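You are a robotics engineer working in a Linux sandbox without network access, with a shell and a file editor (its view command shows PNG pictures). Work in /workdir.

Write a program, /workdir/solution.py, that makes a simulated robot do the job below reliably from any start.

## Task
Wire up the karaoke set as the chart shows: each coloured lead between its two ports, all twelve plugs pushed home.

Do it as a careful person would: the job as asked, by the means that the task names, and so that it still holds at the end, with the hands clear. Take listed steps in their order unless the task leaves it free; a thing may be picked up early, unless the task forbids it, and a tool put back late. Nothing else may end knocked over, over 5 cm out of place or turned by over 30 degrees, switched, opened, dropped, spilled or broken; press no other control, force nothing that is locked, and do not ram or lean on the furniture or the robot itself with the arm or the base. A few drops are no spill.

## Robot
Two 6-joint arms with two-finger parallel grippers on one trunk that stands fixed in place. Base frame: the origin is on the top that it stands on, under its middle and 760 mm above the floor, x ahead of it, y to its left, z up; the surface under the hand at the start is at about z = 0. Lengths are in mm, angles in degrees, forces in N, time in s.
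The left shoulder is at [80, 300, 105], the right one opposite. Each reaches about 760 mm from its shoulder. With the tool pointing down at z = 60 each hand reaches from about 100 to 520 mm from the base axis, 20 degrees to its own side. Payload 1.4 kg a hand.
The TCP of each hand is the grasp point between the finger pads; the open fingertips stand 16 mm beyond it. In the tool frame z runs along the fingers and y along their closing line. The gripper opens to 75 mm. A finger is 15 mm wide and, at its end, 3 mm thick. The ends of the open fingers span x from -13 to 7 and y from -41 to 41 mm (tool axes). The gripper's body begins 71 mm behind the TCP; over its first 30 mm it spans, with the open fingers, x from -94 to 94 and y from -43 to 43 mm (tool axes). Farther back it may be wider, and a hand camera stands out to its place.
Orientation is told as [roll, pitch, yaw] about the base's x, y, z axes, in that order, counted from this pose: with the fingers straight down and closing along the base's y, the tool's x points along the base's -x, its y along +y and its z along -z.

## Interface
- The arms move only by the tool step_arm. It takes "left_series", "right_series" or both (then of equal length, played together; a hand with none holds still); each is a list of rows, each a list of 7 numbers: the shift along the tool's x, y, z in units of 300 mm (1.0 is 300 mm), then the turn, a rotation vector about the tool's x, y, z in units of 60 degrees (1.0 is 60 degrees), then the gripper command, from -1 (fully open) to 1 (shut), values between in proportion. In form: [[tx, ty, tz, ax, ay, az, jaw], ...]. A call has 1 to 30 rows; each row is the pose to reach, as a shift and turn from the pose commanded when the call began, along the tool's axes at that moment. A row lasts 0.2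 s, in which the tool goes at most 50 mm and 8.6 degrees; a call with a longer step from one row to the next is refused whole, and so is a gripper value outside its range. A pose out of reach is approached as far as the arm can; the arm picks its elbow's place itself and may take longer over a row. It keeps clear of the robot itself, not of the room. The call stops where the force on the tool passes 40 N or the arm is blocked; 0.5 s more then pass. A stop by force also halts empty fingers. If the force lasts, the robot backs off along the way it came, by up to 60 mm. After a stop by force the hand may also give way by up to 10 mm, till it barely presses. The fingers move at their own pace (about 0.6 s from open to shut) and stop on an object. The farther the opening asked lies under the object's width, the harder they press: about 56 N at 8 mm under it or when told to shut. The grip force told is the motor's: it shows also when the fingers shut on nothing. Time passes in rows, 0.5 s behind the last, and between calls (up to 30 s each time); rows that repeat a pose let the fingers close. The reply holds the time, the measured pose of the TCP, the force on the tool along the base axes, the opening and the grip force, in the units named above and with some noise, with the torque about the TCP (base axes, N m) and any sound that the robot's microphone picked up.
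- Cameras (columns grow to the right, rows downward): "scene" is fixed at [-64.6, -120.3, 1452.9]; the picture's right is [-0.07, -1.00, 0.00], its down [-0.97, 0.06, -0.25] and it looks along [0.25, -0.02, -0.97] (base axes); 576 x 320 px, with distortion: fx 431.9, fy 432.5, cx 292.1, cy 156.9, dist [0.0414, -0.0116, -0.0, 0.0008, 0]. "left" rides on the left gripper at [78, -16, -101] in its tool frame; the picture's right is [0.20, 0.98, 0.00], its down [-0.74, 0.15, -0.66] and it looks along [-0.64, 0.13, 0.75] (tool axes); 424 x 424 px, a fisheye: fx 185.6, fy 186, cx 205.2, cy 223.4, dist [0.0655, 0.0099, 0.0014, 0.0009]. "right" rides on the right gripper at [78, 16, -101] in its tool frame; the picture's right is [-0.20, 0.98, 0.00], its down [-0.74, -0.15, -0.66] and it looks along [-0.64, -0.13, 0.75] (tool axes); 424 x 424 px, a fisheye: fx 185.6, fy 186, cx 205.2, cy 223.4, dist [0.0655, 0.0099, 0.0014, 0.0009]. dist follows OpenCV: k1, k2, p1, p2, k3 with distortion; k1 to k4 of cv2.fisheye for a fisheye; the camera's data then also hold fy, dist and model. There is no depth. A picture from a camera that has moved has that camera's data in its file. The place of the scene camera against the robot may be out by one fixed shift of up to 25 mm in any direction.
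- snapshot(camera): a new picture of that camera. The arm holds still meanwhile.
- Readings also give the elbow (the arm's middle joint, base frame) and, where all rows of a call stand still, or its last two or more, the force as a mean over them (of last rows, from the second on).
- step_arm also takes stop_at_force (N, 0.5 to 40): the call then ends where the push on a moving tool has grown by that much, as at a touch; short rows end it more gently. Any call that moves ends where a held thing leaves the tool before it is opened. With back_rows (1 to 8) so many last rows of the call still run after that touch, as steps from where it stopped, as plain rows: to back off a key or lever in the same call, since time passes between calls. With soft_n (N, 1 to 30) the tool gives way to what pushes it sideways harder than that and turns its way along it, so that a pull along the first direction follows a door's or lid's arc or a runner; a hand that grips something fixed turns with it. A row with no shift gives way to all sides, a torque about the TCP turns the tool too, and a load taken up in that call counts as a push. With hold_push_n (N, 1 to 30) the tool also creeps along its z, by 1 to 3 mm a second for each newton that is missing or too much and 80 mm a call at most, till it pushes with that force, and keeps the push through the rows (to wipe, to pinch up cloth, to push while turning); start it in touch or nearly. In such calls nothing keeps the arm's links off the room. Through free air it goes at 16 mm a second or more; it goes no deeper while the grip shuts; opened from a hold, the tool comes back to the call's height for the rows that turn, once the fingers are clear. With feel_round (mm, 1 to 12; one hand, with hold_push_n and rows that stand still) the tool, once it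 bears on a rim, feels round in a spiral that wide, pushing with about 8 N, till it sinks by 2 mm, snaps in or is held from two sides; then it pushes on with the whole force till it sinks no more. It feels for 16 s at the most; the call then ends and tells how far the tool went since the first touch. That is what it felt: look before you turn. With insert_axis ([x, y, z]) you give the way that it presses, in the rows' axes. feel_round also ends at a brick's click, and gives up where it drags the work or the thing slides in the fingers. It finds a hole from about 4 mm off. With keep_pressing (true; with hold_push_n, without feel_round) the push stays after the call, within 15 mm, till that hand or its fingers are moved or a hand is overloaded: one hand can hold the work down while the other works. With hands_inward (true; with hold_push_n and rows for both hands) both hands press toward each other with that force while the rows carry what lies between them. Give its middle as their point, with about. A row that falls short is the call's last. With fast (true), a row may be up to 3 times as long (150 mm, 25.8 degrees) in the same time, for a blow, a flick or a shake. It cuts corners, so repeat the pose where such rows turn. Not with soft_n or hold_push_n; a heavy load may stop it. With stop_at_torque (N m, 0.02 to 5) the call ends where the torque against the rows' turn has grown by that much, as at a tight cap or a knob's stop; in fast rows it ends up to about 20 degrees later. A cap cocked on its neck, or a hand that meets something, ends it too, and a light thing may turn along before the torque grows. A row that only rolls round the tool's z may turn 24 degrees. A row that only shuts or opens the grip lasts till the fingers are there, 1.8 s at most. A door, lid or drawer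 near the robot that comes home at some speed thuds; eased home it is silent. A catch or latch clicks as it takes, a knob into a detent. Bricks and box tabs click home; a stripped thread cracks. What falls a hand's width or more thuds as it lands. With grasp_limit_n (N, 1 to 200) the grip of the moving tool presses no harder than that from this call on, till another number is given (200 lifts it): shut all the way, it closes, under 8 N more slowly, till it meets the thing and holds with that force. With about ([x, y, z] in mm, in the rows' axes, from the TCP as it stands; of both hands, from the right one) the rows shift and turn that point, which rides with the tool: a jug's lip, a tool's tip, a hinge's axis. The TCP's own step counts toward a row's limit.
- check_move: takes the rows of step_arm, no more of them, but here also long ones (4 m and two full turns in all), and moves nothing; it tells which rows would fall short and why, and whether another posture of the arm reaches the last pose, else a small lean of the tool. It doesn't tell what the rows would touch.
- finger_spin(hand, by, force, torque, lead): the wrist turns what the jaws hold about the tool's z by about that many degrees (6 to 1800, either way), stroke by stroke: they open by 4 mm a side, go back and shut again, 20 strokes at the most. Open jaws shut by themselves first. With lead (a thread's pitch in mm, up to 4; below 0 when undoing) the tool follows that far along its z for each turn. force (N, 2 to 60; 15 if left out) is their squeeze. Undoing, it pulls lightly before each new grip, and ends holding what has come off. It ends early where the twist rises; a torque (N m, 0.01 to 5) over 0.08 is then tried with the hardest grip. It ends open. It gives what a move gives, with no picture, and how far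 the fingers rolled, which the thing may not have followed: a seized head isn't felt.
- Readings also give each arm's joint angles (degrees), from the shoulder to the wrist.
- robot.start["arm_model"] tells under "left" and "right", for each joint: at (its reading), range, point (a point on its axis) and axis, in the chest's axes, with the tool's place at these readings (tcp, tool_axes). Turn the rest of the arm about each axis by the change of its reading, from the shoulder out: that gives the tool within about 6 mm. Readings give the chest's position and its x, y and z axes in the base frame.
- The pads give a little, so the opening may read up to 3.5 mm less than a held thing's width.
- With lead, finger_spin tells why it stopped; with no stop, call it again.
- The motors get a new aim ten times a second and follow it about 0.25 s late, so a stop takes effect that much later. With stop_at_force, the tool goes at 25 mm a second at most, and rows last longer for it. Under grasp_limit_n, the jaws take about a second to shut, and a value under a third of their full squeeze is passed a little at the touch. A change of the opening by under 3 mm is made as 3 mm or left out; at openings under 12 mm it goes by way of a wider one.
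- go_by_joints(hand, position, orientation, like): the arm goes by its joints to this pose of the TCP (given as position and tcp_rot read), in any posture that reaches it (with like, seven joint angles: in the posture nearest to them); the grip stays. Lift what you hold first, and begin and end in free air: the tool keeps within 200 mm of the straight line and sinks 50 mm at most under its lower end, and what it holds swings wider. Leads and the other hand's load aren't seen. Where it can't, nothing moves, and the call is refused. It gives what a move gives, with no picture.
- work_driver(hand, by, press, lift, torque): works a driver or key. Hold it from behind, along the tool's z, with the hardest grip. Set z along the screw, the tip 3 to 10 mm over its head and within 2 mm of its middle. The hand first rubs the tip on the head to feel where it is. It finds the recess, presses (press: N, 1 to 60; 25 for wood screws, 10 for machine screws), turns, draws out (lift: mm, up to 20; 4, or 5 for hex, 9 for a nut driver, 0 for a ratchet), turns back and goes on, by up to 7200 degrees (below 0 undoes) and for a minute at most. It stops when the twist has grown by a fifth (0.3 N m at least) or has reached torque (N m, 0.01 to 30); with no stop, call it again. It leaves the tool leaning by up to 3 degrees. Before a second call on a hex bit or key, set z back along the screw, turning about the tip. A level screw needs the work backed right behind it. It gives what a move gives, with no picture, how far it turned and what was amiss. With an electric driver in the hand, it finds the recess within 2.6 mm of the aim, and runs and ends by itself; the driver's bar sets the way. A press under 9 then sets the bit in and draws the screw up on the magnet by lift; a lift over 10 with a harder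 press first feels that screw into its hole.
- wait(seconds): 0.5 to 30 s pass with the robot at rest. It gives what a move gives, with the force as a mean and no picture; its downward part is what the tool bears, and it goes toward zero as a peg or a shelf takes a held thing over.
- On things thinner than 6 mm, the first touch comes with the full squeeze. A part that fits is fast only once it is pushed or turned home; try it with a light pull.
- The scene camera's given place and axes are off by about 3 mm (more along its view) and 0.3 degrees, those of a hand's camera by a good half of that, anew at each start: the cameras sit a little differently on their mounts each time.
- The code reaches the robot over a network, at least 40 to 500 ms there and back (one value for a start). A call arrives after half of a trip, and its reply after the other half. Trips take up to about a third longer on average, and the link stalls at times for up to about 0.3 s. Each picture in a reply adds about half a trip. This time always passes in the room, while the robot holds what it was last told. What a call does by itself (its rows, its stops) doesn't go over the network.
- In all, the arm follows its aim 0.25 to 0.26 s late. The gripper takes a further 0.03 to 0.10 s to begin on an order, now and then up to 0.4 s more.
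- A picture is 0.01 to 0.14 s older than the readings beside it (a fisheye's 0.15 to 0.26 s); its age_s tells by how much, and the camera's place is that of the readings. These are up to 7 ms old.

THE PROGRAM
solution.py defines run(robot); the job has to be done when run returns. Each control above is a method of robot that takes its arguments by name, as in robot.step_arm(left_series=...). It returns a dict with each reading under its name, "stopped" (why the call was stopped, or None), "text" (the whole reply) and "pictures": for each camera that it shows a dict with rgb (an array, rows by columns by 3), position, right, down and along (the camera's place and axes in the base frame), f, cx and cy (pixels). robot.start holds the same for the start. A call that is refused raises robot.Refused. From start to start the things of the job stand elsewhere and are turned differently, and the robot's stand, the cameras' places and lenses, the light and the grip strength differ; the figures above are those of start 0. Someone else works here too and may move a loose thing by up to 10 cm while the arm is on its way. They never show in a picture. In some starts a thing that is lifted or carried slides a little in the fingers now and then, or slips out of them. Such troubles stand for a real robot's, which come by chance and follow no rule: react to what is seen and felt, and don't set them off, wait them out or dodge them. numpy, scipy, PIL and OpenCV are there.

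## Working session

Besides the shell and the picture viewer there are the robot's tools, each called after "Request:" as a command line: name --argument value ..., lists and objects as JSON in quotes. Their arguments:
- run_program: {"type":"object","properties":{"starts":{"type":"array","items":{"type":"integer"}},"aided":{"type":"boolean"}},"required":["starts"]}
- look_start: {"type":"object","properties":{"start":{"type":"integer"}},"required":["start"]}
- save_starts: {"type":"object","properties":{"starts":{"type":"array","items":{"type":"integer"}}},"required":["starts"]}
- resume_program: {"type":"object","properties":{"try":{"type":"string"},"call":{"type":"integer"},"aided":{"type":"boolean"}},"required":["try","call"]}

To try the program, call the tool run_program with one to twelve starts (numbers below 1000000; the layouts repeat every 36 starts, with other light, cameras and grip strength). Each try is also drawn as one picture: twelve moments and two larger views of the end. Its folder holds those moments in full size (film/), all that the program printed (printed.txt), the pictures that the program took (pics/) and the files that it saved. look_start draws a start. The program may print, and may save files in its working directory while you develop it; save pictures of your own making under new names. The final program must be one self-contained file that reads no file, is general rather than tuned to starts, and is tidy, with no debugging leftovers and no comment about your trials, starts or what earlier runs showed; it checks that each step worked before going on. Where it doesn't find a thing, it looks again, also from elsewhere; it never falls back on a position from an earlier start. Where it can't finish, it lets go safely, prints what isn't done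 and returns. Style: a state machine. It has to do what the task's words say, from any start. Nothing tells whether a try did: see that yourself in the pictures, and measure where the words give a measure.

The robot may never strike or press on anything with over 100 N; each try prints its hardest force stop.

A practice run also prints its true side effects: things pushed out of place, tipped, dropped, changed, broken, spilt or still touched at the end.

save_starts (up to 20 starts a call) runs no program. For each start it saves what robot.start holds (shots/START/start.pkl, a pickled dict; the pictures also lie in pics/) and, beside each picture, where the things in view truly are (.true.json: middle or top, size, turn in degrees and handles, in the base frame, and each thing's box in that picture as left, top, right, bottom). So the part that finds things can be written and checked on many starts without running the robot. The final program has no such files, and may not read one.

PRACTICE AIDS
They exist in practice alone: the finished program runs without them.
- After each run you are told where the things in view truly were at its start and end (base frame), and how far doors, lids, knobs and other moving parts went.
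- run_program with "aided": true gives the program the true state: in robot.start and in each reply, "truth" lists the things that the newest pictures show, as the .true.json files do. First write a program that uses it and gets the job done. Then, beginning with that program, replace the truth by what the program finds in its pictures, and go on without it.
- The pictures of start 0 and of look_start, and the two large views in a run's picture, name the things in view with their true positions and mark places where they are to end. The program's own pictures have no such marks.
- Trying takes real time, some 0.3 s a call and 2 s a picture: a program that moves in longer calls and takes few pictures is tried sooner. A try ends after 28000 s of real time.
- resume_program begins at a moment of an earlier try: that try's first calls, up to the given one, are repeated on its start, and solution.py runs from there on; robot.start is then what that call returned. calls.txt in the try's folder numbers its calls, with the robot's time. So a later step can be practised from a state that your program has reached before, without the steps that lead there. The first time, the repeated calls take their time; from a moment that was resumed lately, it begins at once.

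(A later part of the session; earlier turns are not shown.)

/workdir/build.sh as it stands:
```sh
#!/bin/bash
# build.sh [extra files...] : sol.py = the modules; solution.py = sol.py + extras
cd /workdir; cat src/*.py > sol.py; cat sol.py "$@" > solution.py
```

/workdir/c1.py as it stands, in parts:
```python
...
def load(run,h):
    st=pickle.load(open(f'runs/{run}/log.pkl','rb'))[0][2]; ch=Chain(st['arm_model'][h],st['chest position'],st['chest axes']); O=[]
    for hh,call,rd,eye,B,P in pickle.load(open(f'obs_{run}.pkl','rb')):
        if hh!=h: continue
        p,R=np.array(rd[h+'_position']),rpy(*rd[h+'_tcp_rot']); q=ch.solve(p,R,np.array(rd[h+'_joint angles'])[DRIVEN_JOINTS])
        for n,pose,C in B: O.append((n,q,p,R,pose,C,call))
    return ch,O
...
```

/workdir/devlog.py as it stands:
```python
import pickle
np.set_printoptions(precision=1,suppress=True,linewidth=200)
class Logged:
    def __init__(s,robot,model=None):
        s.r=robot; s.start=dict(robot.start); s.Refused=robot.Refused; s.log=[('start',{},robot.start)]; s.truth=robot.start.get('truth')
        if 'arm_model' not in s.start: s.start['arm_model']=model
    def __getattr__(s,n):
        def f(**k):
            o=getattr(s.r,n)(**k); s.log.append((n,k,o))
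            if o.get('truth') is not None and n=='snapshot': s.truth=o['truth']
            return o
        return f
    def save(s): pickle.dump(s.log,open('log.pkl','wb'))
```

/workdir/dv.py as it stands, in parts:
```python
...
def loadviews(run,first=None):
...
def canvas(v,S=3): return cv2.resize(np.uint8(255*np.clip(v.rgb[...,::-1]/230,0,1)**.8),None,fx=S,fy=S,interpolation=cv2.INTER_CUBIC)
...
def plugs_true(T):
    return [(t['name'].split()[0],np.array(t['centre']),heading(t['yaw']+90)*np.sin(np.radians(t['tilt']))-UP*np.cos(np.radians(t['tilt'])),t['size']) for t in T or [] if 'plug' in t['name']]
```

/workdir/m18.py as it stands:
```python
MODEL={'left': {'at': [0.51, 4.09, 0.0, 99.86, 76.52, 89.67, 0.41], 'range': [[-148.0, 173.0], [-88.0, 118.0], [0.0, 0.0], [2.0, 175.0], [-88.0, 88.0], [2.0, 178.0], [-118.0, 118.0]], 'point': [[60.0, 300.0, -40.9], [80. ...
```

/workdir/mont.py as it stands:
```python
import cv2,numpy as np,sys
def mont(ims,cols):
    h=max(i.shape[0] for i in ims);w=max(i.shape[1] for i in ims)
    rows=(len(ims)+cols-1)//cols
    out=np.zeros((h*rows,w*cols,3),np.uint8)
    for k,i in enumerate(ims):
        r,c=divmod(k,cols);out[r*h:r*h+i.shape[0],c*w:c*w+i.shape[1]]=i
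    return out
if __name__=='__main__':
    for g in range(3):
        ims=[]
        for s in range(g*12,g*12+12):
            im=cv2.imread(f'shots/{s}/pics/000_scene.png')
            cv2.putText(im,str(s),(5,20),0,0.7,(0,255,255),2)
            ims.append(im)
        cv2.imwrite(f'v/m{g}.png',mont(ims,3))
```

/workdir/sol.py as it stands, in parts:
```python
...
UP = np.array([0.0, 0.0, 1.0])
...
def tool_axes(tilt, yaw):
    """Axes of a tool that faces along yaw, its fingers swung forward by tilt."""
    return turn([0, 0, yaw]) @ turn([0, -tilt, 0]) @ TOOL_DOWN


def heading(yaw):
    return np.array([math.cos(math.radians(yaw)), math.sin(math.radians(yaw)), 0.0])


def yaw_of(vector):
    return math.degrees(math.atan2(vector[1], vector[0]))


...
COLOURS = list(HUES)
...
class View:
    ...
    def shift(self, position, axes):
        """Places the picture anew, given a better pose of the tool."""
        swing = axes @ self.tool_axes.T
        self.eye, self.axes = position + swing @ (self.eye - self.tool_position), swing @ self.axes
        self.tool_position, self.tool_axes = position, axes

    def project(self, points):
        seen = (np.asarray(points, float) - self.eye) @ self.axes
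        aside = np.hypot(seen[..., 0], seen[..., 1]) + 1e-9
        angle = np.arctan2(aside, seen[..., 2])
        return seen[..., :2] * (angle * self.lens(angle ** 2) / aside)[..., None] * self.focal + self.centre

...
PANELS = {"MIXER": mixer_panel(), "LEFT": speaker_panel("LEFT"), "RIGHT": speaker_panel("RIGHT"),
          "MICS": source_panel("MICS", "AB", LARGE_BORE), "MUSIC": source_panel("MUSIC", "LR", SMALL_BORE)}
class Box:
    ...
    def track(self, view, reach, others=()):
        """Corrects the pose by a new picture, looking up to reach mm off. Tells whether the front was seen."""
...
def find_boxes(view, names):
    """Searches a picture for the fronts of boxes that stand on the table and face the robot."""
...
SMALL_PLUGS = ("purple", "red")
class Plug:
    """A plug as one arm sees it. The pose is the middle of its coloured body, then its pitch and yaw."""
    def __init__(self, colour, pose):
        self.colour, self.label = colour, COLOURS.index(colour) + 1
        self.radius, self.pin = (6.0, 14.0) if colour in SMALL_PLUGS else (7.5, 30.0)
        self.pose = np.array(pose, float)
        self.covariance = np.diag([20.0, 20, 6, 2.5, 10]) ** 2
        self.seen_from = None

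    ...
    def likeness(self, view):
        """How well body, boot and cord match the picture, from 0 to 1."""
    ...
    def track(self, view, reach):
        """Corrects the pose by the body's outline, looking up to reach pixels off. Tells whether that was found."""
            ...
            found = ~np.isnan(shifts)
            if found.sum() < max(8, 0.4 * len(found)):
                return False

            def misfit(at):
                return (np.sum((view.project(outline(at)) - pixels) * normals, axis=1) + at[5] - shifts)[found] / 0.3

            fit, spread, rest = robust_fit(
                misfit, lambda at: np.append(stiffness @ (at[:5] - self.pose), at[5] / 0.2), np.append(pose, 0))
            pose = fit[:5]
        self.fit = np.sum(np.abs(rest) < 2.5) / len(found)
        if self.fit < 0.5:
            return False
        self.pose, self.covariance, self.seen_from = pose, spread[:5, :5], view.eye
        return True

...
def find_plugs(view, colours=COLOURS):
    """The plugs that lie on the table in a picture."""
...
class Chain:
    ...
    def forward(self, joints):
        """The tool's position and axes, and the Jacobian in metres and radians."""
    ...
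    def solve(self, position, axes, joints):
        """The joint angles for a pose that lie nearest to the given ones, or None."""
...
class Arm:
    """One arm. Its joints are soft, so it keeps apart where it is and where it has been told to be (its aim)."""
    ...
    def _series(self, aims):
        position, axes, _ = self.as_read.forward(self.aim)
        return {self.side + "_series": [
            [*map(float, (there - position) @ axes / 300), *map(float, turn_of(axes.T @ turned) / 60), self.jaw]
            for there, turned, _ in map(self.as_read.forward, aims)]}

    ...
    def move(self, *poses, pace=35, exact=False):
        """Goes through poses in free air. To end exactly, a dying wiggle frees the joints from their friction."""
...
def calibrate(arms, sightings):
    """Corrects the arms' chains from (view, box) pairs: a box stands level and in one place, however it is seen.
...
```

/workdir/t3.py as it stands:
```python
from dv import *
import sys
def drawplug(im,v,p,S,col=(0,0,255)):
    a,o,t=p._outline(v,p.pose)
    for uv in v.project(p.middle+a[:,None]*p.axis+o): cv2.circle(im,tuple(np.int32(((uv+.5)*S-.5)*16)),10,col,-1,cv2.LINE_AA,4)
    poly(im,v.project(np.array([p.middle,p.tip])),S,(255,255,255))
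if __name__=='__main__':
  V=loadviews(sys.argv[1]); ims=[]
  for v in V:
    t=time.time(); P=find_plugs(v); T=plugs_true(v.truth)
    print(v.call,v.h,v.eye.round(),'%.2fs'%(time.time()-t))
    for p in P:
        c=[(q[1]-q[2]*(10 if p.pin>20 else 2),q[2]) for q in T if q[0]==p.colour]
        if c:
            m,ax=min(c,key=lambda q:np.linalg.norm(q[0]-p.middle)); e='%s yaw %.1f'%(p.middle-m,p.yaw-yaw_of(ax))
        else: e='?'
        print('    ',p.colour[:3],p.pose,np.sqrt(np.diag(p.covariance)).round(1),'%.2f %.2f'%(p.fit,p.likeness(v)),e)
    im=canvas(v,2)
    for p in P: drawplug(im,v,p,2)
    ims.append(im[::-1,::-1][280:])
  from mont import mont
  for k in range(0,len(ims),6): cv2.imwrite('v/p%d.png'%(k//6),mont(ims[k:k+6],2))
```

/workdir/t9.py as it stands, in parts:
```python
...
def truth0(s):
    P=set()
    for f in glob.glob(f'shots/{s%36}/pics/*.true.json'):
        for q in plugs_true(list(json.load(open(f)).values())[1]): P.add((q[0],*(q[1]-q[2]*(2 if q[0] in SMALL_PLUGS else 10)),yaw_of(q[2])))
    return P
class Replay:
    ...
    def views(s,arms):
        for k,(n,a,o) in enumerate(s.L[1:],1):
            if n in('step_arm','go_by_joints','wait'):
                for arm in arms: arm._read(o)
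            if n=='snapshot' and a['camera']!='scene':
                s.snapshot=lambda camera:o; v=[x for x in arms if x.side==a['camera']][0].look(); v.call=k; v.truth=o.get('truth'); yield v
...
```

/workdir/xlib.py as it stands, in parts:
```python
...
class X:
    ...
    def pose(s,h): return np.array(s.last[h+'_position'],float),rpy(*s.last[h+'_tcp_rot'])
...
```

```bash
cd /workdir && cat > h3.py <<'EOF'
from t3 import *
from mont import mont
ims=[]
for run in sys.argv[1:]:
  V=loadviews(run)
  for v in V:
    w=v.read[v.h+'_width']
    if w>20: continue
    T=plugs_true(v.truth)
    if not T: continue
    c,m,ax,sz=min(T,key=lambda t:np.linalg.norm(t[1]-v.tool_position)); m=m-ax*(2 if c in SMALL_PLUGS else 10)
    p=Plug(c,[*m,math.degrees(math.asin(ax[2])),yaw_of(ax)]); p.covariance=np.diag([4.,4,4,4,4])**2; p0=p.pose.copy()
    ok=p.track(v,6)
    print(v.call,v.h,c,w,ok,'%.2f'%getattr(p,'fit',0),'rel',p.middle-v.tool_position,'d',p.pose-p0,np.sqrt(np.diag(p.covariance)).round(1))
    S=6; im=canvas(v,S); drawplug(im,v,p,S); u=(v.project(p.middle)*S).astype(int)
    ims.append(im[u[1]-190:u[1]+190,u[0]-190:u[0]+190][::-1,::-1])
cv2.imwrite('v/h.png',mont(ims[:20],5))
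EOF
python3 h3.py 022_start18; cat e17.py | head -30
```

```text
13 right purple 13.9 False 0.00 rel [-102.3  -26.1  -44.4] d [0. 0. 0. 0. 0.] [4. 4. 4. 4. 4.]
14 right purple 13.9 False 0.00 rel [-102.3  -26.1  -44.4] d [0. 0. 0. 0. 0.] [4. 4. 4. 4. 4.]
16 right purple 13.9 False 0.00 rel [-119.3  -24.   -33.4] d [0. 0. 0. 0. 0.] [4. 4. 4. 4. 4.]
18 right purple 13.9 False 0.00 rel [-113.9  -24.4  -39.5] d [0. 0. 0. 0. 0.] [4. 4. 4. 4. 4.]
20 right purple 13.9 False 0.00 rel [-120.3  -21.   -39.9] d [0. 0. 0. 0. 0.] [4. 4. 4. 4. 4.]
22 right purple 13.9 False 0.00 rel [-125.6  -19.3  -42.4] d [0. 0. 0. 0. 0.] [4. 4. 4. 4. 4.]
24 right purple 13.9 False 0.00 rel [-130.3  -18.3  -41.5] d [0. 0. 0. 0. 0.] [4. 4. 4. 4. 4.]
26 right purple 13.9 False 0.00 rel [-132.4  -19.5  -41.2] d [0. 0. 0. 0. 0.] [4. 4. 4. 4. 4.]
28 right purple 13.9 False 0.00 rel [-134.8  -19.3  -40.5] d [0. 0. 0. 0. 0.] [4. 4. 4. 4. 4.]
30 right purple 13.9 False 0.00 rel [-137.8  -18.6  -40.4] d [0. 0. 0. 0. 0.] [4. 4. 4. 4. 4.]
32 right purple 13.9 False 0.00 rel [-139.5  -18.2  -40.5] d [0. 0. 0. 0. 0.] [4. 4. 4. 4. 4.]
34 right purple 13.9 False 0.00 rel [-140.4  -19.1  -40.3] d [0. 0. 0. 0. 0.] [4. 4. 4. 4. 4.]
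36 right purple 13.9 False 0.00 rel [-141.2  -19.4  -40.5] d [0. 0. 0. 0. 0.] [4. 4. 4. 4. 4.]
38 right purple 13.9 False 0.00 rel [-142.   -19.5  -40.3] d [0. 0. 0. 0. 0.] [4. 4. 4. 4. 4.]
40 right purple 13.9 False 0.00 rel [-143.   -19.2  -40.3] d [0. 0. 0. 0. 0.] [4. 4. 4. 4. 4.]
42 right purple 13.9 False 0.00 rel [-144.2  -19.4  -40. ] d [0. 0. 0. 0. 0.] [4. 4. 4. 4. 4.]
44 right purple 13.9 False 0.00 rel [-148.1  -19.   -40. ] d [0. 0. 0. 0. 0.] [4. 4. 4. 4. 4.]
46 right purple 13.9 False 0.00 rel [-150.4  -18.6  -39.5] d [0. 0. 0. 0. 0.] [4. 4. 4. 4. 4.]
48 right purple 13.9 False 0.00 rel [-151.   -18.4  -39.5] d [0. 0. 0. 0. 0.] [4. 4. 4. 4. 4.]
50 right purple 13.9 False 0.00 rel [-152.3  -18.6  -39.6] d [0. 0. 0. 0. 0.] [4. 4. 4. 4. 4.]
52 right purple 13.9 False 0.00 rel [-153.6  -18.1  -39.6] d [0. 0. 0. 0. 0.] [4. 4. 4. 4. 4.]
54 right purple 13.9 False 0.00 rel [-154.7  -18.2  -39.7] d [0. 0. 0. 0. 0.] [4. 4. 4. 4. 4.]
56 right purple 13.9 False 0.00 rel [-158.5  -17.7  -39.8] d [0. 0. 0. 0. 0.] [4. 4. 4. 4. 4.]
58 right purple 13.9 False 0.00 rel [-163.2  -16.9  -39.7] d [0. 0. 0. 0. 0.] [4. 4. 4. 4. 4.]
60 right purple 13.9 False 0.00 rel [-171.5  -16.9  -39.6] d [0. 0. 0. 0. 0.] [4. 4. 4. 4. 4.]
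63 right purple 13.9 False 0.00 rel [-168.2  -14.7  -38.1] d [0. 0. 0. 0. 0.] [4. 4. 4. 4. 4.]
78 right purple 10.5 False 0.00 rel [ 13.    -3.3  -13.83] d [0. 0. 0. 0. 0.] [4. 4. 4. 4. 4.]
79 right purple 10.5 False 0.00 rel [ 13.    -3.3  -13.83] d [0. 0. 0. 0. 0.] [4. 4. 4. 4. 4.]
81 right purple 10.5 False 0.00 rel [ 12.9   -2.53 -14.33] d [0. 0. 0. 0. 0.] [4. 4. 4. 4. 4.]
83 right purple 10.5 False 0.00 rel [ 12.    -2.33 -14.63] d [0. 0. 0. 0. 0.] [4. 4. 4. 4. 4.]
85 right purple 10.5 False 0.00 rel [ 13.1   -3.03 -14.43] d [0. 0. 0. 0. 0.] [4. 4. 4. 4. 4.]
87 right purple 10.5 False 0.00 rel [ 13.2   -2.7  -14.27] d [0. 0. 0. 0. 0.] [4. 4. 4. 4. 4.]
89 right purple 10.5 False 0.00 rel [ 12.2   -2.83 -14.33] d [0. 0. 0. 0. 0.] [4. 4. 4. 4. 4.]
91 right purple 10.5 False 0.00 rel [ 11.9   -1.83 -14.5 ] d [0. 0. 0. 0. 0.] [4. 4. 4. 4. 4.]
93 right purple 10.5 False 0.00 rel [ 11.5   -1.43 -15.5 ] d [0. 0. 0. 0. 0.] [4. 4. 4. 4. 4.]
95 right purple 10.5 False 0.00 rel [ 10.8   -1.13 -15.53] d [0. 0. 0. 0. 0.] [4. 4. 4. 4. 4.]
97 right purple 10.5 False 0.00 rel [ 11.    -1.13 -15.  ] d [0. 0. 0. 0. 0.] [4. 4. 4. 4. 4.]
99 right purple 10.5 False 0.00 rel [ 11.1   -0.83 -15.23] d [0. 0. 0. 0. 0.] [4. 4. 4. 4. 4.]
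101 right purple 10.5 False 0.00 rel [ 11.5   -0.43 -15.5 ] d [0. 0. 0. 0. 0.] [4. 4. 4. 4. 4.]
103 right purple 10.5 False 0.00 rel [ 10.7   -0.63 -15.63] d [0. 0. 0. 0. 0.] [4. 4. 4. 4. 4.]
105 right purple 10.5 False 0.00 rel [ 10.8   -0.23 -15.53] d [0. 0. 0. 0. 0.] [4. 4. 4. 4. 4.]
107 right purple 10.5 False 0.00 rel [ 10.2   -0.23 -15.83] d [0. 0. 0. 0. 0.] [4. 4. 4. 4. 4.]
109 right purple 10.5 False 0.00 rel [ 10.2   -0.13 -15.73] d [0. 0. 0. 0. 0.] [4. 4. 4. 4. 4.]
112 right purple 10.5 False 0.00 rel [ 12.5   -1.93 -14.23] d [0. 0. 0. 0. 0.] [4. 4. 4. 4. 4.]
def B(n):
    x,y,a={'LEFT':(438.4,182.8,-.6),'MICS':(423.4,28.6,0),'MIXER':(358.5,-201.3,-.3),'MUSIC':(455.1,-426,-.5),'RIGHT':(461.3,-582.1,-10.1)}[n]; return Box(n,[x,y,30,0,0,a])
def run(robot):
    r=Logged(robot,MODEL); arm=Arm(r,'right'); L=Arm(r,'left')
    try:
        arm.move(([300,-297,150],tool_axes(20,0)),([260,-560,130],tool_axes(30,0)))
        print('ORANGE SPK'); xpick(r,arm,'orange',(227,-669),-2,47); xinsert(r,arm,'orange',B('RIGHT'),'IN',47,down=1,dF=1.5); xleave(arm)
        print('PURPLE MIXER'); arm.move(([300,-580,130],tool_axes(30,0))); xpick(r,arm,'purple',(275,-593),3,45); arm.move(([280,-400,110],tool_axes(45,0)),([300,-230,100],tool_axes(45,0))); xinsert(r,arm,'purple',B('MIXER'),'MUSIC L',45,down=1,dF=1.5); xleave(arm)
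        print('GREEN MICS'); L.move(([280,200,140],tool_axes(20,0))); xpick(r,L,'green',(249,180),-8,38); xinsert(r,L,'green',B('MICS'),'B',38,down=1,dF=1.5); xleave(L)
    finally: r.save()
```

View /workdir/v/h.png

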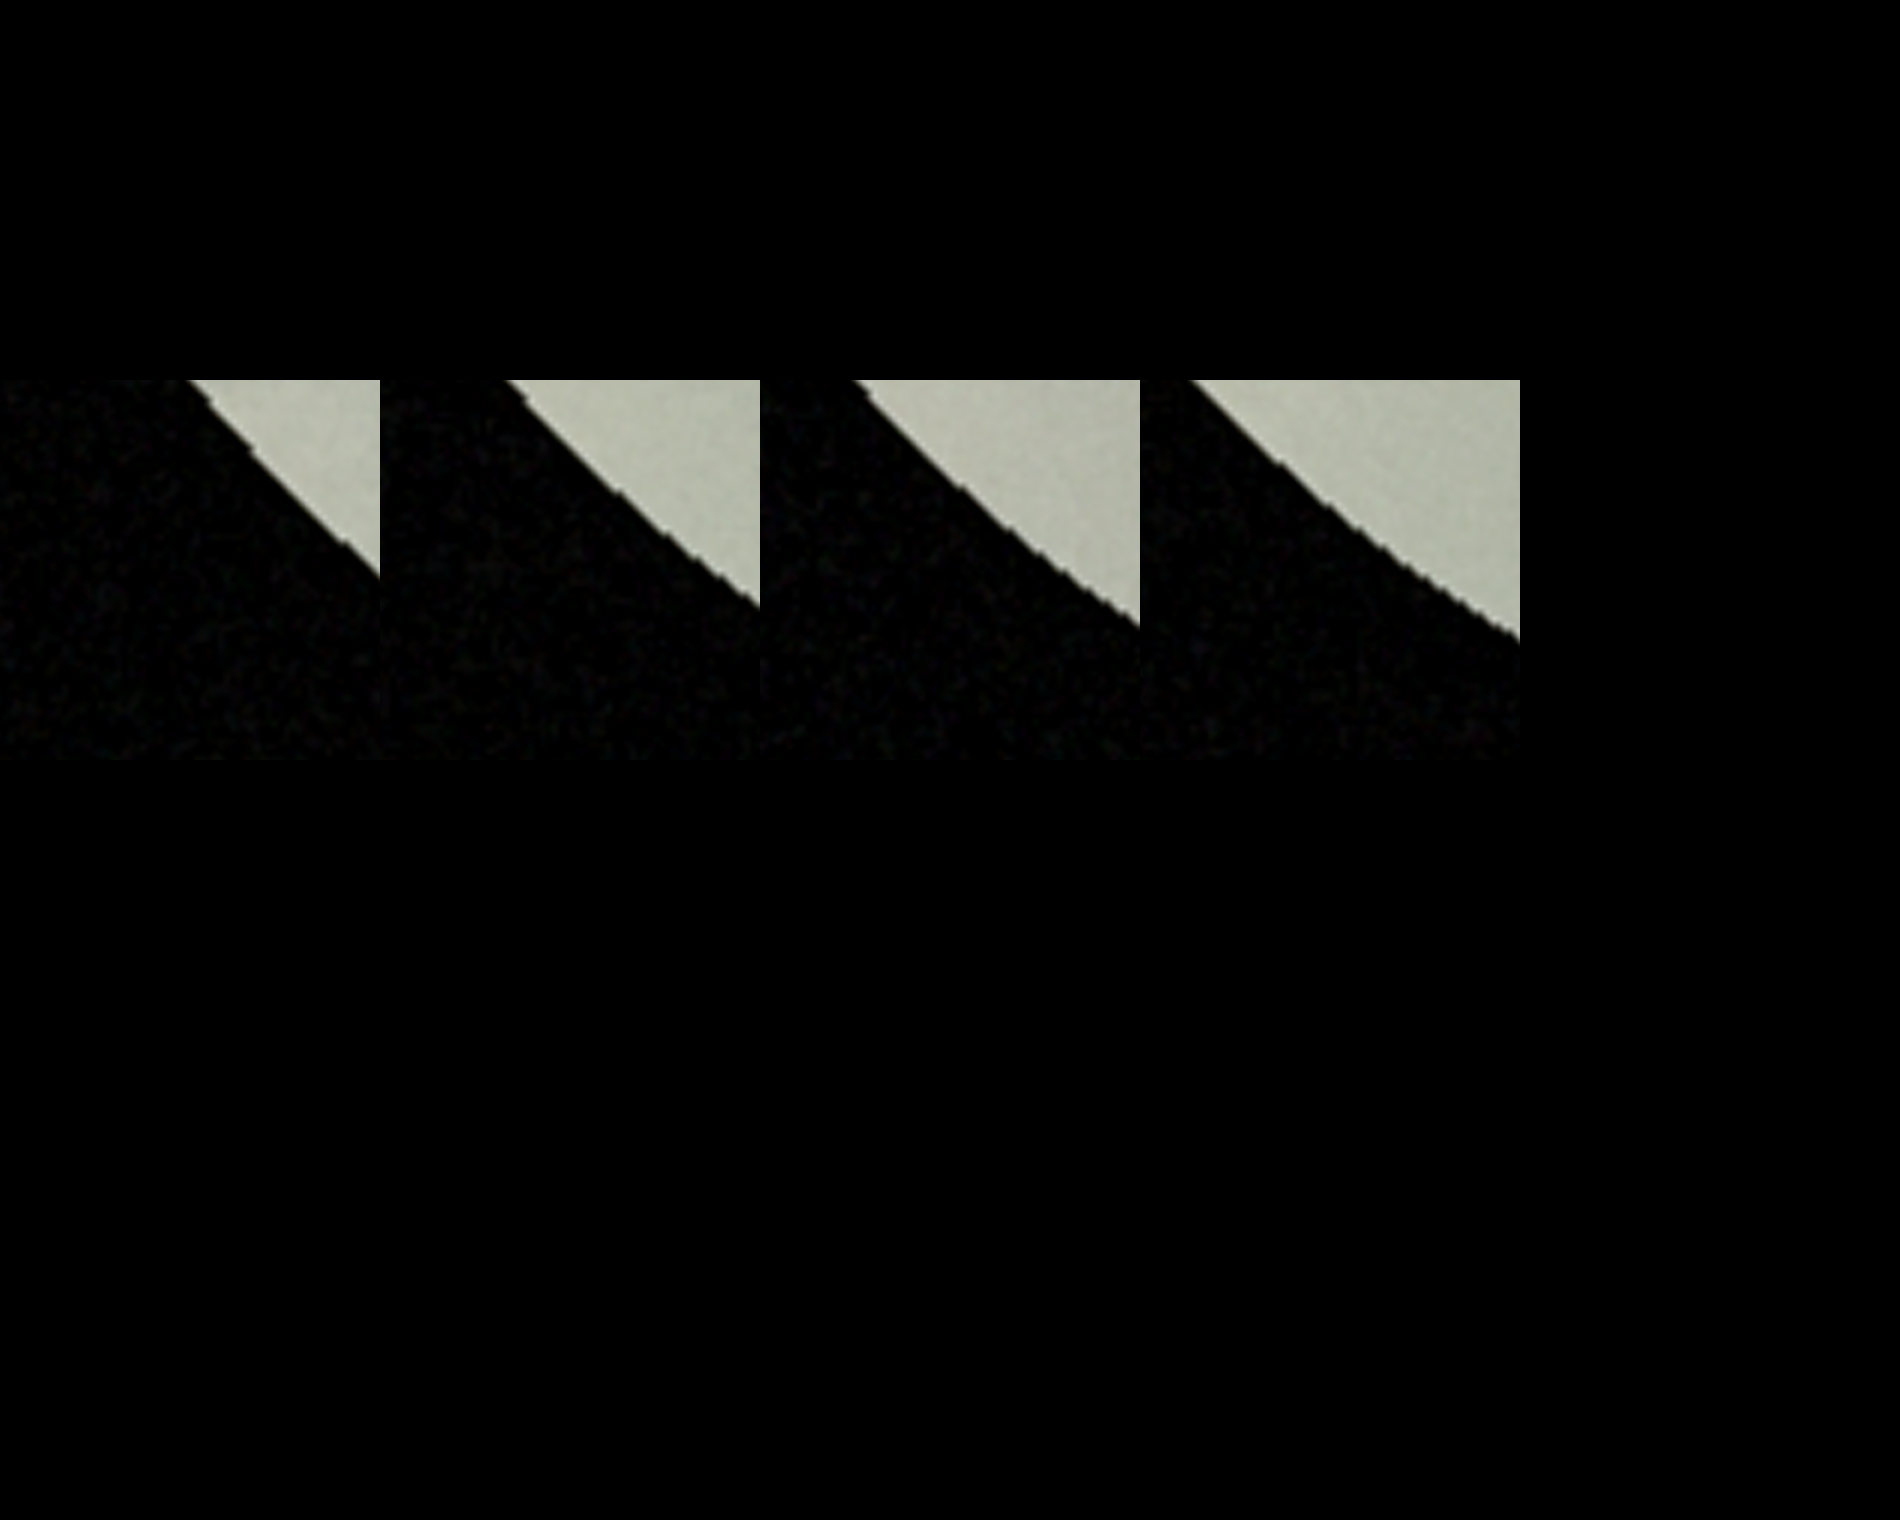

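```bash
cd /workdir && cat > h3.py <<'EOF'
from t3 import *
from mont import mont
ims=[]
for run,calls in (('022_start18',{13:'orange',16:'orange',24:'orange',40:'orange',78:'purple',85:'purple',93:'purple',107:'purple'}),):
  V=loadviews(run)
  for v in V:
    w=v.read[v.h+'_width']
    if w>20 or (v.call not in calls and not (v.h=='left' and len(ims)<10)): continue
    c=calls.get(v.call,'green'); yaw=yaw_of(-v.tool_axes[:,0]+v.tool_axes[:,2])
    p=Plug(c,[*(v.tool_position+16*heading(yaw)-10.5*UP),0,yaw]); p.covariance=np.diag([3.,2,2,3,1])**2; p0=p.pose.copy()
    ok=p.track(v,6)
    print(v.call,v.h,c,w,ok,'%.2f'%getattr(p,'fit',0),'d',p.pose-p0,np.sqrt(np.diag(p.covariance)).round(1))
    S=7; im=canvas(v,S); drawplug(im,v,p,S); u=(v.project(p.middle)*S).astype(int)
    ims.append(im[u[1]-150:u[1]+150,u[0]-150:u[0]+150][::-1,::-1])
cv2.imwrite('v/h.png',mont(ims[:20],5))
EOF
python3 h3.py
```

```text
13 right orange 13.9 True 0.61 d [-0.23 -0.05  1.43 -1.5   0.48] [2.2 0.8 0.4 0.7 0.8]
16 right orange 13.9 True 0.61 d [ 0.23 -0.42  1.67 -1.69  0.01] [1.9 0.7 0.3 0.7 1. ]
24 right orange 13.9 True 0.61 d [-0.63 -0.08  1.75 -1.33  0.23] [2.1 0.8 0.4 0.7 0.8]
40 right orange 13.9 True 0.65 d [-0.53  0.33  1.55 -1.83  0.05] [2.  0.7 0.4 0.7 0.9]
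78 right purple 10.5 False 0.00 d [0. 0. 0. 0. 0.] [3. 2. 2. 3. 1.]
85 right purple 10.5 False 0.00 d [0. 0. 0. 0. 0.] [3. 2. 2. 3. 1.]
93 right purple 10.5 False 0.00 d [0. 0. 0. 0. 0.] [3. 2. 2. 3. 1.]
107 right purple 10.5 False 0.00 d [0. 0. 0. 0. 0.] [3. 2. 2. 3. 1.]
```

View /workdir/v/h.png

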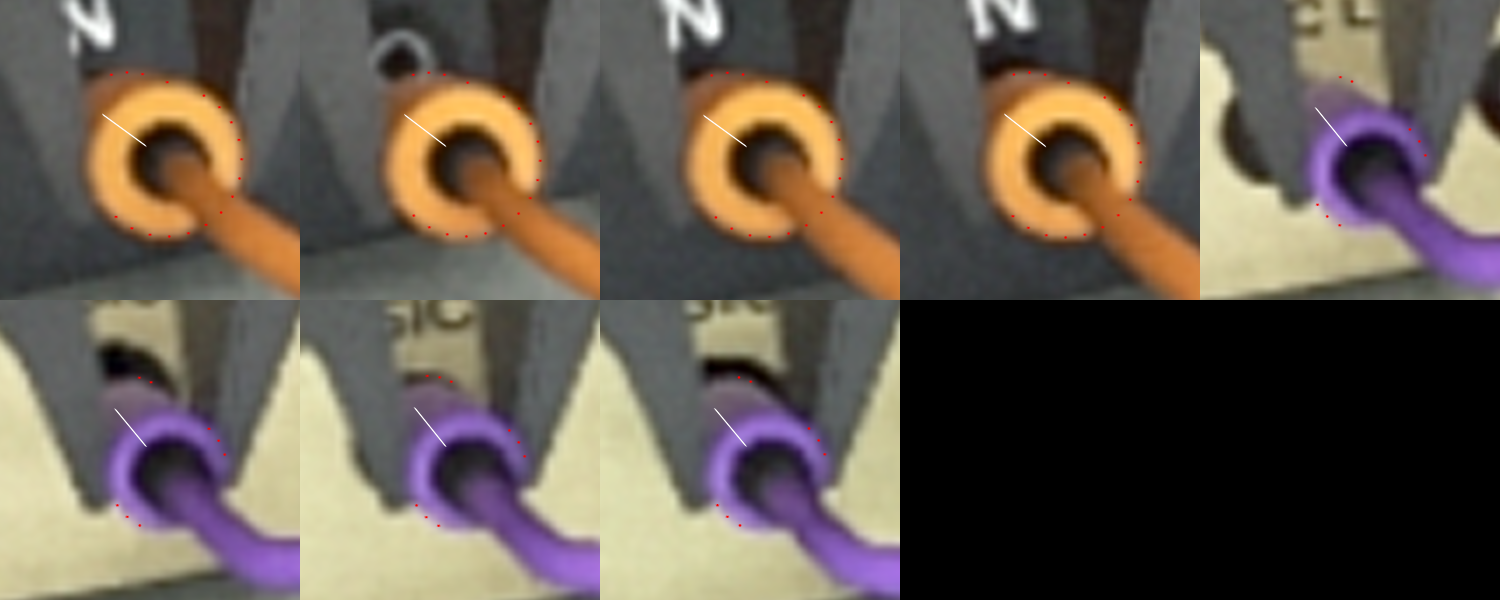

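```bash
cd /workdir && cat > e24.py <<'EOF'
import re
def run(robot):
    r=Logged(robot,MODEL); arm=Arm(r,'right'); arm.chain=arm.as_read
    arm.move(([330,-297,130],tool_axes(30,0)))
    def chk(poses):
        q=arm.joints; A=[]
        for p,R in poses:
            q=arm.chain.solve(np.array(p,float),R,q); A.append(q)
        return robot.check_move(**arm._series(A))
    ys=(-150,-180,-210,-230,-250,-270,-300,-340,-400)
    print('        ',' '.join('%4d'%y for y in ys))
    for tilt,z in [(50,42),(46,18),(46,42),(46,65),(46,100),(42,42),(42,65),(38,18),(38,42),(38,65),(-10,18),(-10,55),(-20,18),(-30,18)]:
        out=[]
        for y in ys:
            xs=np.arange(305,160,-5); R=tool_axes(tilt,0)
            o=chk([((x,y,z),R) for x in xs]); t=o.get('right hand would fall short')
            if t is None: out.append('  ok')
            else:
                k=int(re.findall(r'\d+',t)[0]); out.append('%4d'%(xs[k-1]+5) if k>1 else '   X')
        print('%3d %3d '%(tilt,z),' '.join(out))
    R=tool_axes(46,0)
    print(chk([((230,-480,40),R),((230,-130,40),R),((330,-130,40),R)])['text'][:700])
    print(chk([((230,-300,40),R),((330,-300,40),R)])['text'][:700])
    print(chk([((330,-300,40),R)]))
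EOF
./build.sh m18.py devlog.py e24.py; python3 - <<'EOF'
import json,glob
for s in (0,3,7,9,11,18):
    T={}
    for f in glob.glob(f'/workdir/shots/{s}/pics/*.true.json'):
        for t in list(json.load(open(f)).values())[1]: T[t['name'],tuple(t.get('centre',()))]=t
    o=[t for t in T.values() if 'plug' not in t['name'] and 'lead' not in t['name'] and 'centre' in t]
    print(s,[(t['name'][:12],[round(v) for v in t['centre']],[round(v) for v in t['size']]) for t in sorted(o,key=lambda t:t['centre'][1])[:7]])
    print('   blue',[t['centre'] for t in T.values() if t['name']=='blue plug'])
EOF
```

```text
0 []
   blue [[253.0, -116.0, 8.0], [224.0, 323.0, 8.0]]
3 []
   blue [[299.0, -116.0, 8.0], [223.0, 318.0, 8.0]]
7 []
   blue [[259.0, 193.0, 8.0], [323.0, 630.0, 8.0]]
9 []
   blue [[262.0, -114.0, 8.0], [306.0, 324.0, 8.0]]
11 []
   blue [[294.0, -165.0, 8.0], [352.0, 271.0, 8.0]]
18 []
   blue [[281.0, -175.0, 8.0], [265.0, 266.0, 8.0]]
```

Request:
run_program --starts '[18]'

```text
start 18: the program ran to its end; ended at 20 s after 130 calls; force stops 0; side effects: none; picture: runs/031_start18/film.png
truly, at the start (base frame, mm): blue lead middle [170.0, 43.0, 3.0]; blue plug middle [281.0, -175.0, 8.0], turned -90.0 degrees; blue plug middle [265.0, 266.0, 8.0], turned -89.0 degrees; yellow lead middle [171.0, 47.0, 5.0]; yellow plug middle [273.0, -129.0, 8.0], turned -90.0 degrees; yellow plug middle [240.0, 228.0, 8.0], turned -86.0 degrees; green lead middle [174.0, 54.0, 3.0]; green plug middle [241.0, -90.0, 8.0], turned -98.0 degrees; green plug middle [249.0, 180.0, 8.0], turned -98.0 degrees; purple lead middle [208.0, -460.0, 2.0]; purple plug middle [268.0, -320.0, 6.0], turned -86.0 degrees; purple plug middle [275.0, -593.0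, 6.0], turned -87.0 degrees; red lead middle [201.0, -452.0, 2.0]; red plug middle [282.0, -275.0, 6.0], turned -90.0 degrees; red plug middle [282.0, -630.0, 6.0], turned -90.0 degrees; orange lead middle [133.0, -445.0, 3.0]
truly, at the end (base frame, mm): blue lead middle [170.0, 43.0, 3.0]; blue plug middle [281.0, -175.0, 8.0], turned -90.0 degrees; blue plug middle [265.0, 266.0, 8.0], turned -89.0 degrees; yellow lead middle [171.0, 47.0, 5.0]; yellow plug middle [273.0, -129.0, 8.0], turned -90.0 degrees; yellow plug middle [240.0, 228.0, 8.0], turned -86.0 degrees; green lead middle [174.0, 54.0, 3.0]; green plug middle [241.0, -90.0, 8.0], turned -98.0 degrees; green plug middle [249.0, 180.0, 8.0], turned -98.0 degrees; purple lead middle [208.0, -460.0, 2.0]; purple plug middle [268.0, -320.0, 6.0], turned -86.0 degrees; purple plug middle [275.0, -593.0, 6.0], turned -87.0 degrees; red lead middle [201.0, -452.0, 2.0]; red plug middle [282.0, -275.0, 6.0], turned -90.0 degrees; red plug middle [282.0, -630.0, 6.0], turned -90.0 degrees; orange lead middle [133.0, -445.0, 3.0]
         -150 -180 -210 -230 -250 -270 -300 -340 -400
 50  42    ok   ok  250  255  255  250  255  250  250
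 46  18    ok   ok  245  255  255  250  250  250  250
 46  42    ok   ok  245  255  255  250  260  265  250
 46  65    ok   ok  170  175  240  265  280  275   ok
 46 100    ok   ok   ok   ok  235  265  280  275   ok
 42  42    ok   ok  240  250  255  255  270  270  250
 42  65    ok   ok   ok  170  245  270  280  275   ok
 38  18    ok   ok  240  250  250  250  250  255  250
 38  42    ok   ok   ok   ok  230  260  275  270   ok
 38  65    ok   ok   ok   ok  240  265  275  275   ok
-10  18    ok   ok   ok   ok   ok  175  205  200   ok
-10  55    ok   ok   ok   ok   ok   ok  185  180   ok
-20  18    ok   ok   ok   ok   ok   ok  185  185   ok
-30  18    ok   ok   ok   ok   ok   ok   ok   ok   ok
right hand would fall short: row 2, 3 (row 2: the arm would meet the robot's body; short by 305.0 mm and 0.0 degrees; another posture of the arm reaches the last pose)
right hand would fall short: row 1 (row 1: the arm would meet the robot's body; short by 64.0 mm and 7.0 degrees; another posture of the arm reaches the last pose)
{'stopped': None, 'text': 'every row is in reach', 'every row is in reach': '', 'pictures': {}}
```

```bash
cd /workdir && df -h . | tail -1 && ls runs/030_start1 runs/030_start1/pics | head -20 && head -5 runs/030_start1/calls.txt && cat > t10.py <<'EOF'
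from t9 import *
import sol
from mont import mont
ims=[];A=[]
for run in sys.argv[1:]:
    r=Replay(run); arms=[Arm(r,'left'),Arm(r,'right')]; V=list(r.views(arms))
    f=f'runs/{run}/chains.pkl'
    try: C=pickle.load(open(f,'rb'))
    except Exception:
        calibrate(arms,[(v,b) for v in V for b in find_boxes(v,list(PANELS))]); C=[a.chain for a in arms]; pickle.dump(C,open(f,'wb'))
    for a,c in zip(arms,C): a.chain=c
    T=truth0(int(run.split('start')[1])); E=[]
    for v in V:
        v.shift(*v.arm.chain.forward(v.joints)[:2])
        for p in find_plugs(v):
            c=[np.array(t[1:]) for t in T if t[0]==p.colour]
            if not c: continue
            e=p.pose[[0,1,2,4]]-min(c,key=lambda t:np.linalg.norm(t[:3]-p.middle))
            if np.linalg.norm(e[:3])>25 and p.colour!='yellow': continue
            if np.linalg.norm(e[:3])>25 or abs(e[3])>15:
                print('  false',run,v.call,p.colour,p.pose,'%.2f %.2f'%(p.fit,p.likeness(v)))
                S=5; im=canvas(v,S); drawplug(im,v,p,S); u=(v.project(p.middle)*S).astype(int); im=cv2.copyMakeBorder(im,150,150,150,150,0); ims.append(im[u[1]:u[1]+300,u[0]:u[0]+300][::-1,::-1])
            else: E.append([*e,p.pose[3],p.fit,v.arm.outward,getattr(p,'bias',0),p.label,np.linalg.norm(p.middle-v.eye)])
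    E=np.array(E); A.append(E)
    print(run,*['%d mean %s sd %s'%((E[:,6]==o).sum(),E[E[:,6]==o,:5].mean(0).round(1),E[E[:,6]==o,:5].std(0).round(1)) for o in (1,-1)])
A=np.vstack(A)
for k in range(1,7): print(COLOURS[k-1],'bias %.2f sd %.2f'%(A[A[:,8]==k,7].mean(),A[A[:,8]==k,7].std()),end='; ')
if ims: cv2.imwrite('v/f%s.png'%sys.argv[1][9:],mont(ims[:12],6))
EOF
sed -i 's/np.diag(\[20.0, 20, 6, 2.5, 10\])/np.diag([20.0, 20, 1.5, 2, 10])/; s/at\[5\] \/ 0.2)/at[5] \/ 0.5)/; s/            pose = fit\[:5\]/            pose = fit[:5]; self.bias = fit[5]/' src/40_plugs.py; ./build.sh
R="030_start1 030_start3 030_start7 030_start10 030_start16"; S="030_start22 030_start26 030_start27 030_start29 030_start30"; (OMP_NUM_THREADS=1 python3 t10.py $R > /tmp/a & OMP_NUM_THREADS=1 python3 t10.py $S > /tmp/b; wait; cat /tmp/a /tmp/b | sed 's/  */ /g' | cut -c1-200)
```

```text
/dev/vda        252G  2.3G   79G   3% /
runs/030_start1:
calls.txt
film
film.png
log.pkl
obs2.pkl
pics
printed.txt
solution.py

runs/030_start1/pics:
000_left.json
000_left.png
000_right.json
000_right.png
000_scene.json
000_scene.png
005_left.json
005_left.png
007_left.json
1 2.4 s step_arm
2 4.8 s step_arm
3 6.0 s step_arm
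4 6.1 s snapshot
5 9.8 s step_arm
 false 030_start1 17 green [ 274.92 -30.53 7.44 0.66 -182.34] 1.00 0.65
030_start1 20 mean [ 4.4 0.4 -0.6 0.8 -2.3] sd [1.1 0.9 0.5 3.3 2.4] 29 mean [ 2.5 0.1 -0.4 -0.5 -1.3] sd [1.3 1.1 0.4 1.4 1.2]
 false 030_start3 6 yellow [ 330.34 525.31 7.58 0.11 -130.89] 0.50 0.70
 false 030_start3 12 yellow [ 280.39 279.59 7.32 0.65 -176.77] 0.88 0.70
030_start3 13 mean [ 2. -0.1 -1. 0.5 -0.8] sd [2. 0.8 0.3 1.7 0.9] 25 mean [ 4.5 -0.6 -0.9 -0.3 -2.1] sd [1.8 0.9 0.3 2.3 2. ]
 false 030_start7 4 green [ 371.65 590.83 7.14 4.22 -182.21] 0.83 0.75
 false 030_start7 6 blue [ 323.03 628.39 6.76 6.5 -173.68] 0.89 0.65
 false 030_start7 14 yellow [ 346.4 756.05 7.91 -3.59 -131.1 ] 0.53 0.70
030_start7 32 mean [ 7.7 0.7 -0.9 -0.9 -2.2] sd [2.9 1.7 0.4 2.6 1.5] 11 mean [ 3.6 -0.5 -0.5 -1.3 -2.3] sd [1.7 1. 0.6 2.9 2.3]
030_start10 19 mean [ 2.2 -0.4 -0.9 0.2 -1.4] sd [0.6 0.6 0.3 2.5 1.6] 25 mean [ 2.5 -1.1 -0.8 -0.2 -1.7] sd [0.6 0.7 0.3 1.9 1.3]
030_start16 31 mean [-1.2 -0.8 -0.6 -0.1 -0.6] sd [1.1 1.1 0.3 1.1 0.9] 7 mean [ 0.8 -1.6 -1. 0.3 -1.9] sd [0.3 1.1 0.7 1.8 1.8]
red bias -0.50 sd 0.20; orange bias nan sd nan; yellow bias -0.42 sd 0.16; green bias -0.34 sd 0.14; blue bias -0.38 sd 0.16; purple bias -0.35 sd 0.16; 030_start22 17 mean [ 0.5 -0.8 -1. -0.9 -1.5] s
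 false 030_start26 10 blue [ 292.05 -115.76 8.04 -2.66 -170.18] 1.00 0.60
030_start26 12 mean [ 0.2 -1.2 -0.6 0.4 -0.7] sd [1.3 0.9 0.4 1.1 1.3] 22 mean [ 3.7 -2.3 -0.8 -0.4 -1.8] sd [1.6 0.9 0.5 2.4 1.4]
 false 030_start27 6 yellow [ 340.94 521.9 8.14 -3.79 -131.78] 0.62 0.70
030_start27 18 mean [ 5.7 -1.2 -1. -0.6 -1.9] sd [2.1 1.2 0.3 1.9 1.3] 30 mean [ 2.6 -1.7 -0.6 -1.1 -1.7] sd [1.3 0.9 0.4 3. 1.7]
 false 030_start29 4 yellow [ 336.3 529.32 8.3 -4.69 -132.8 ] 0.50 0.60
 false 030_start29 6 yellow [ 333.97 528.53 7.89 -0.95 -130.2 ] 0.57 0.70
030_start29 14 mean [ 1. 2.1 -0.8 0.1 -1.2] sd [0.5 1. 0.2 1.8 1.1] 19 mean [ 1.1 0.7 -0.7 0.1 -1.3] sd [0.9 1.1 0.3 1.3 1.2]
 false 030_start30 4 yellow [ 332.33 456.63 7.62 -0.42 -119.86] 0.53 0.70
 false 030_start30 6 yellow [ 330.54 456.72 7.68 -0.11 -118.34] 0.56 0.64
 false 030_start30 8 yellow [ 332.27 456.61 7.77 -0.28 -110.7 ] 0.50 0.78
030_start30 14 mean [ 2.7 -0.7 -0.9 0.6 -1.1] sd [1.2 1. 0.3 1.4 1.5] 25 mean [ 4.5 -1.6 -0.6 0.1 -1.4] sd [1.2 0.7 0.3 1.6 1.3]
red bias -0.36 sd 0.10; orange bias nan sd nan; yellow bias -0.26 sd 0.13; green bias -0.28 sd 0.09; blue bias -0.33 sd 0.11; purple bias -0.22 sd 0.11; /workdir/t10.py:27: RuntimeWarning: Mean of empty slice.
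  for k in range(1,7): print(COLOURS[k-1],'bias %.2f sd %.2f'%(A[A[:,8]==k,7].mean(),A[A[:,8]==k,7].std()),end='; ')
numpy/_core/_methods.py:144: RuntimeWarning: invalid value encountered in scalar divide
  ret = ret.dtype.type(ret / rcount)
numpy/_core/_methods.py:222: RuntimeWarning: Degrees of freedom <= 0 for slice
  ret = _var(a, axis=axis, dtype=dtype, out=out, ddof=ddof,
numpy/_core/_methods.py:180: RuntimeWarning: invalid value encountered in divide
  arrmean = um.true_divide(arrmean, div, out=arrmean,
numpy/_core/_methods.py:214: RuntimeWarning: invalid value encountered in scalar divide
  ret = ret.dtype.type(ret / rcount)
/workdir/t10.py:27: RuntimeWarning: Mean of empty slice.
  for k in range(1,7): print(COLOURS[k-1],'bias %.2f sd %.2f'%(A[A[:,8]==k,7].mean(),A[A[:,8]==k,7].std()),end='; ')
numpy/_core/_methods.py:144: RuntimeWarning: invalid value encountered in scalar divide
  ret = ret.dtype.type(ret / rcount)
numpy/_core/_methods.py:222: RuntimeWarning: Degrees of freedom <= 0 for slice
  ret = _var(a, axis=axis, dtype=dtype, out=out, ddof=ddof,
numpy/_core/_methods.py:180: RuntimeWarning: invalid value encountered in divide
  arrmean = um.true_divide(arrmean, div, out=arrmean,
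numpy/_core/_methods.py:214: RuntimeWarning: invalid value encountered in scalar divide
  ret = ret.dtype.type(ret / rcount)
```

```bash
cd /workdir && python3 - <<'EOF'
import json,glob,collections
c=collections.Counter()
for f in glob.glob('/workdir/shots/*/pics/*.true.json'):
    for t in list(json.load(open(f)).values())[1]:
        if 'plug' in t['name']: c[round(t['tilt'])]+=1
print(sorted(c.items()))
EOF
```

```text
[(84, 3), (85, 3), (87, 18), (88, 60), (89, 27), (90, 969)]
```

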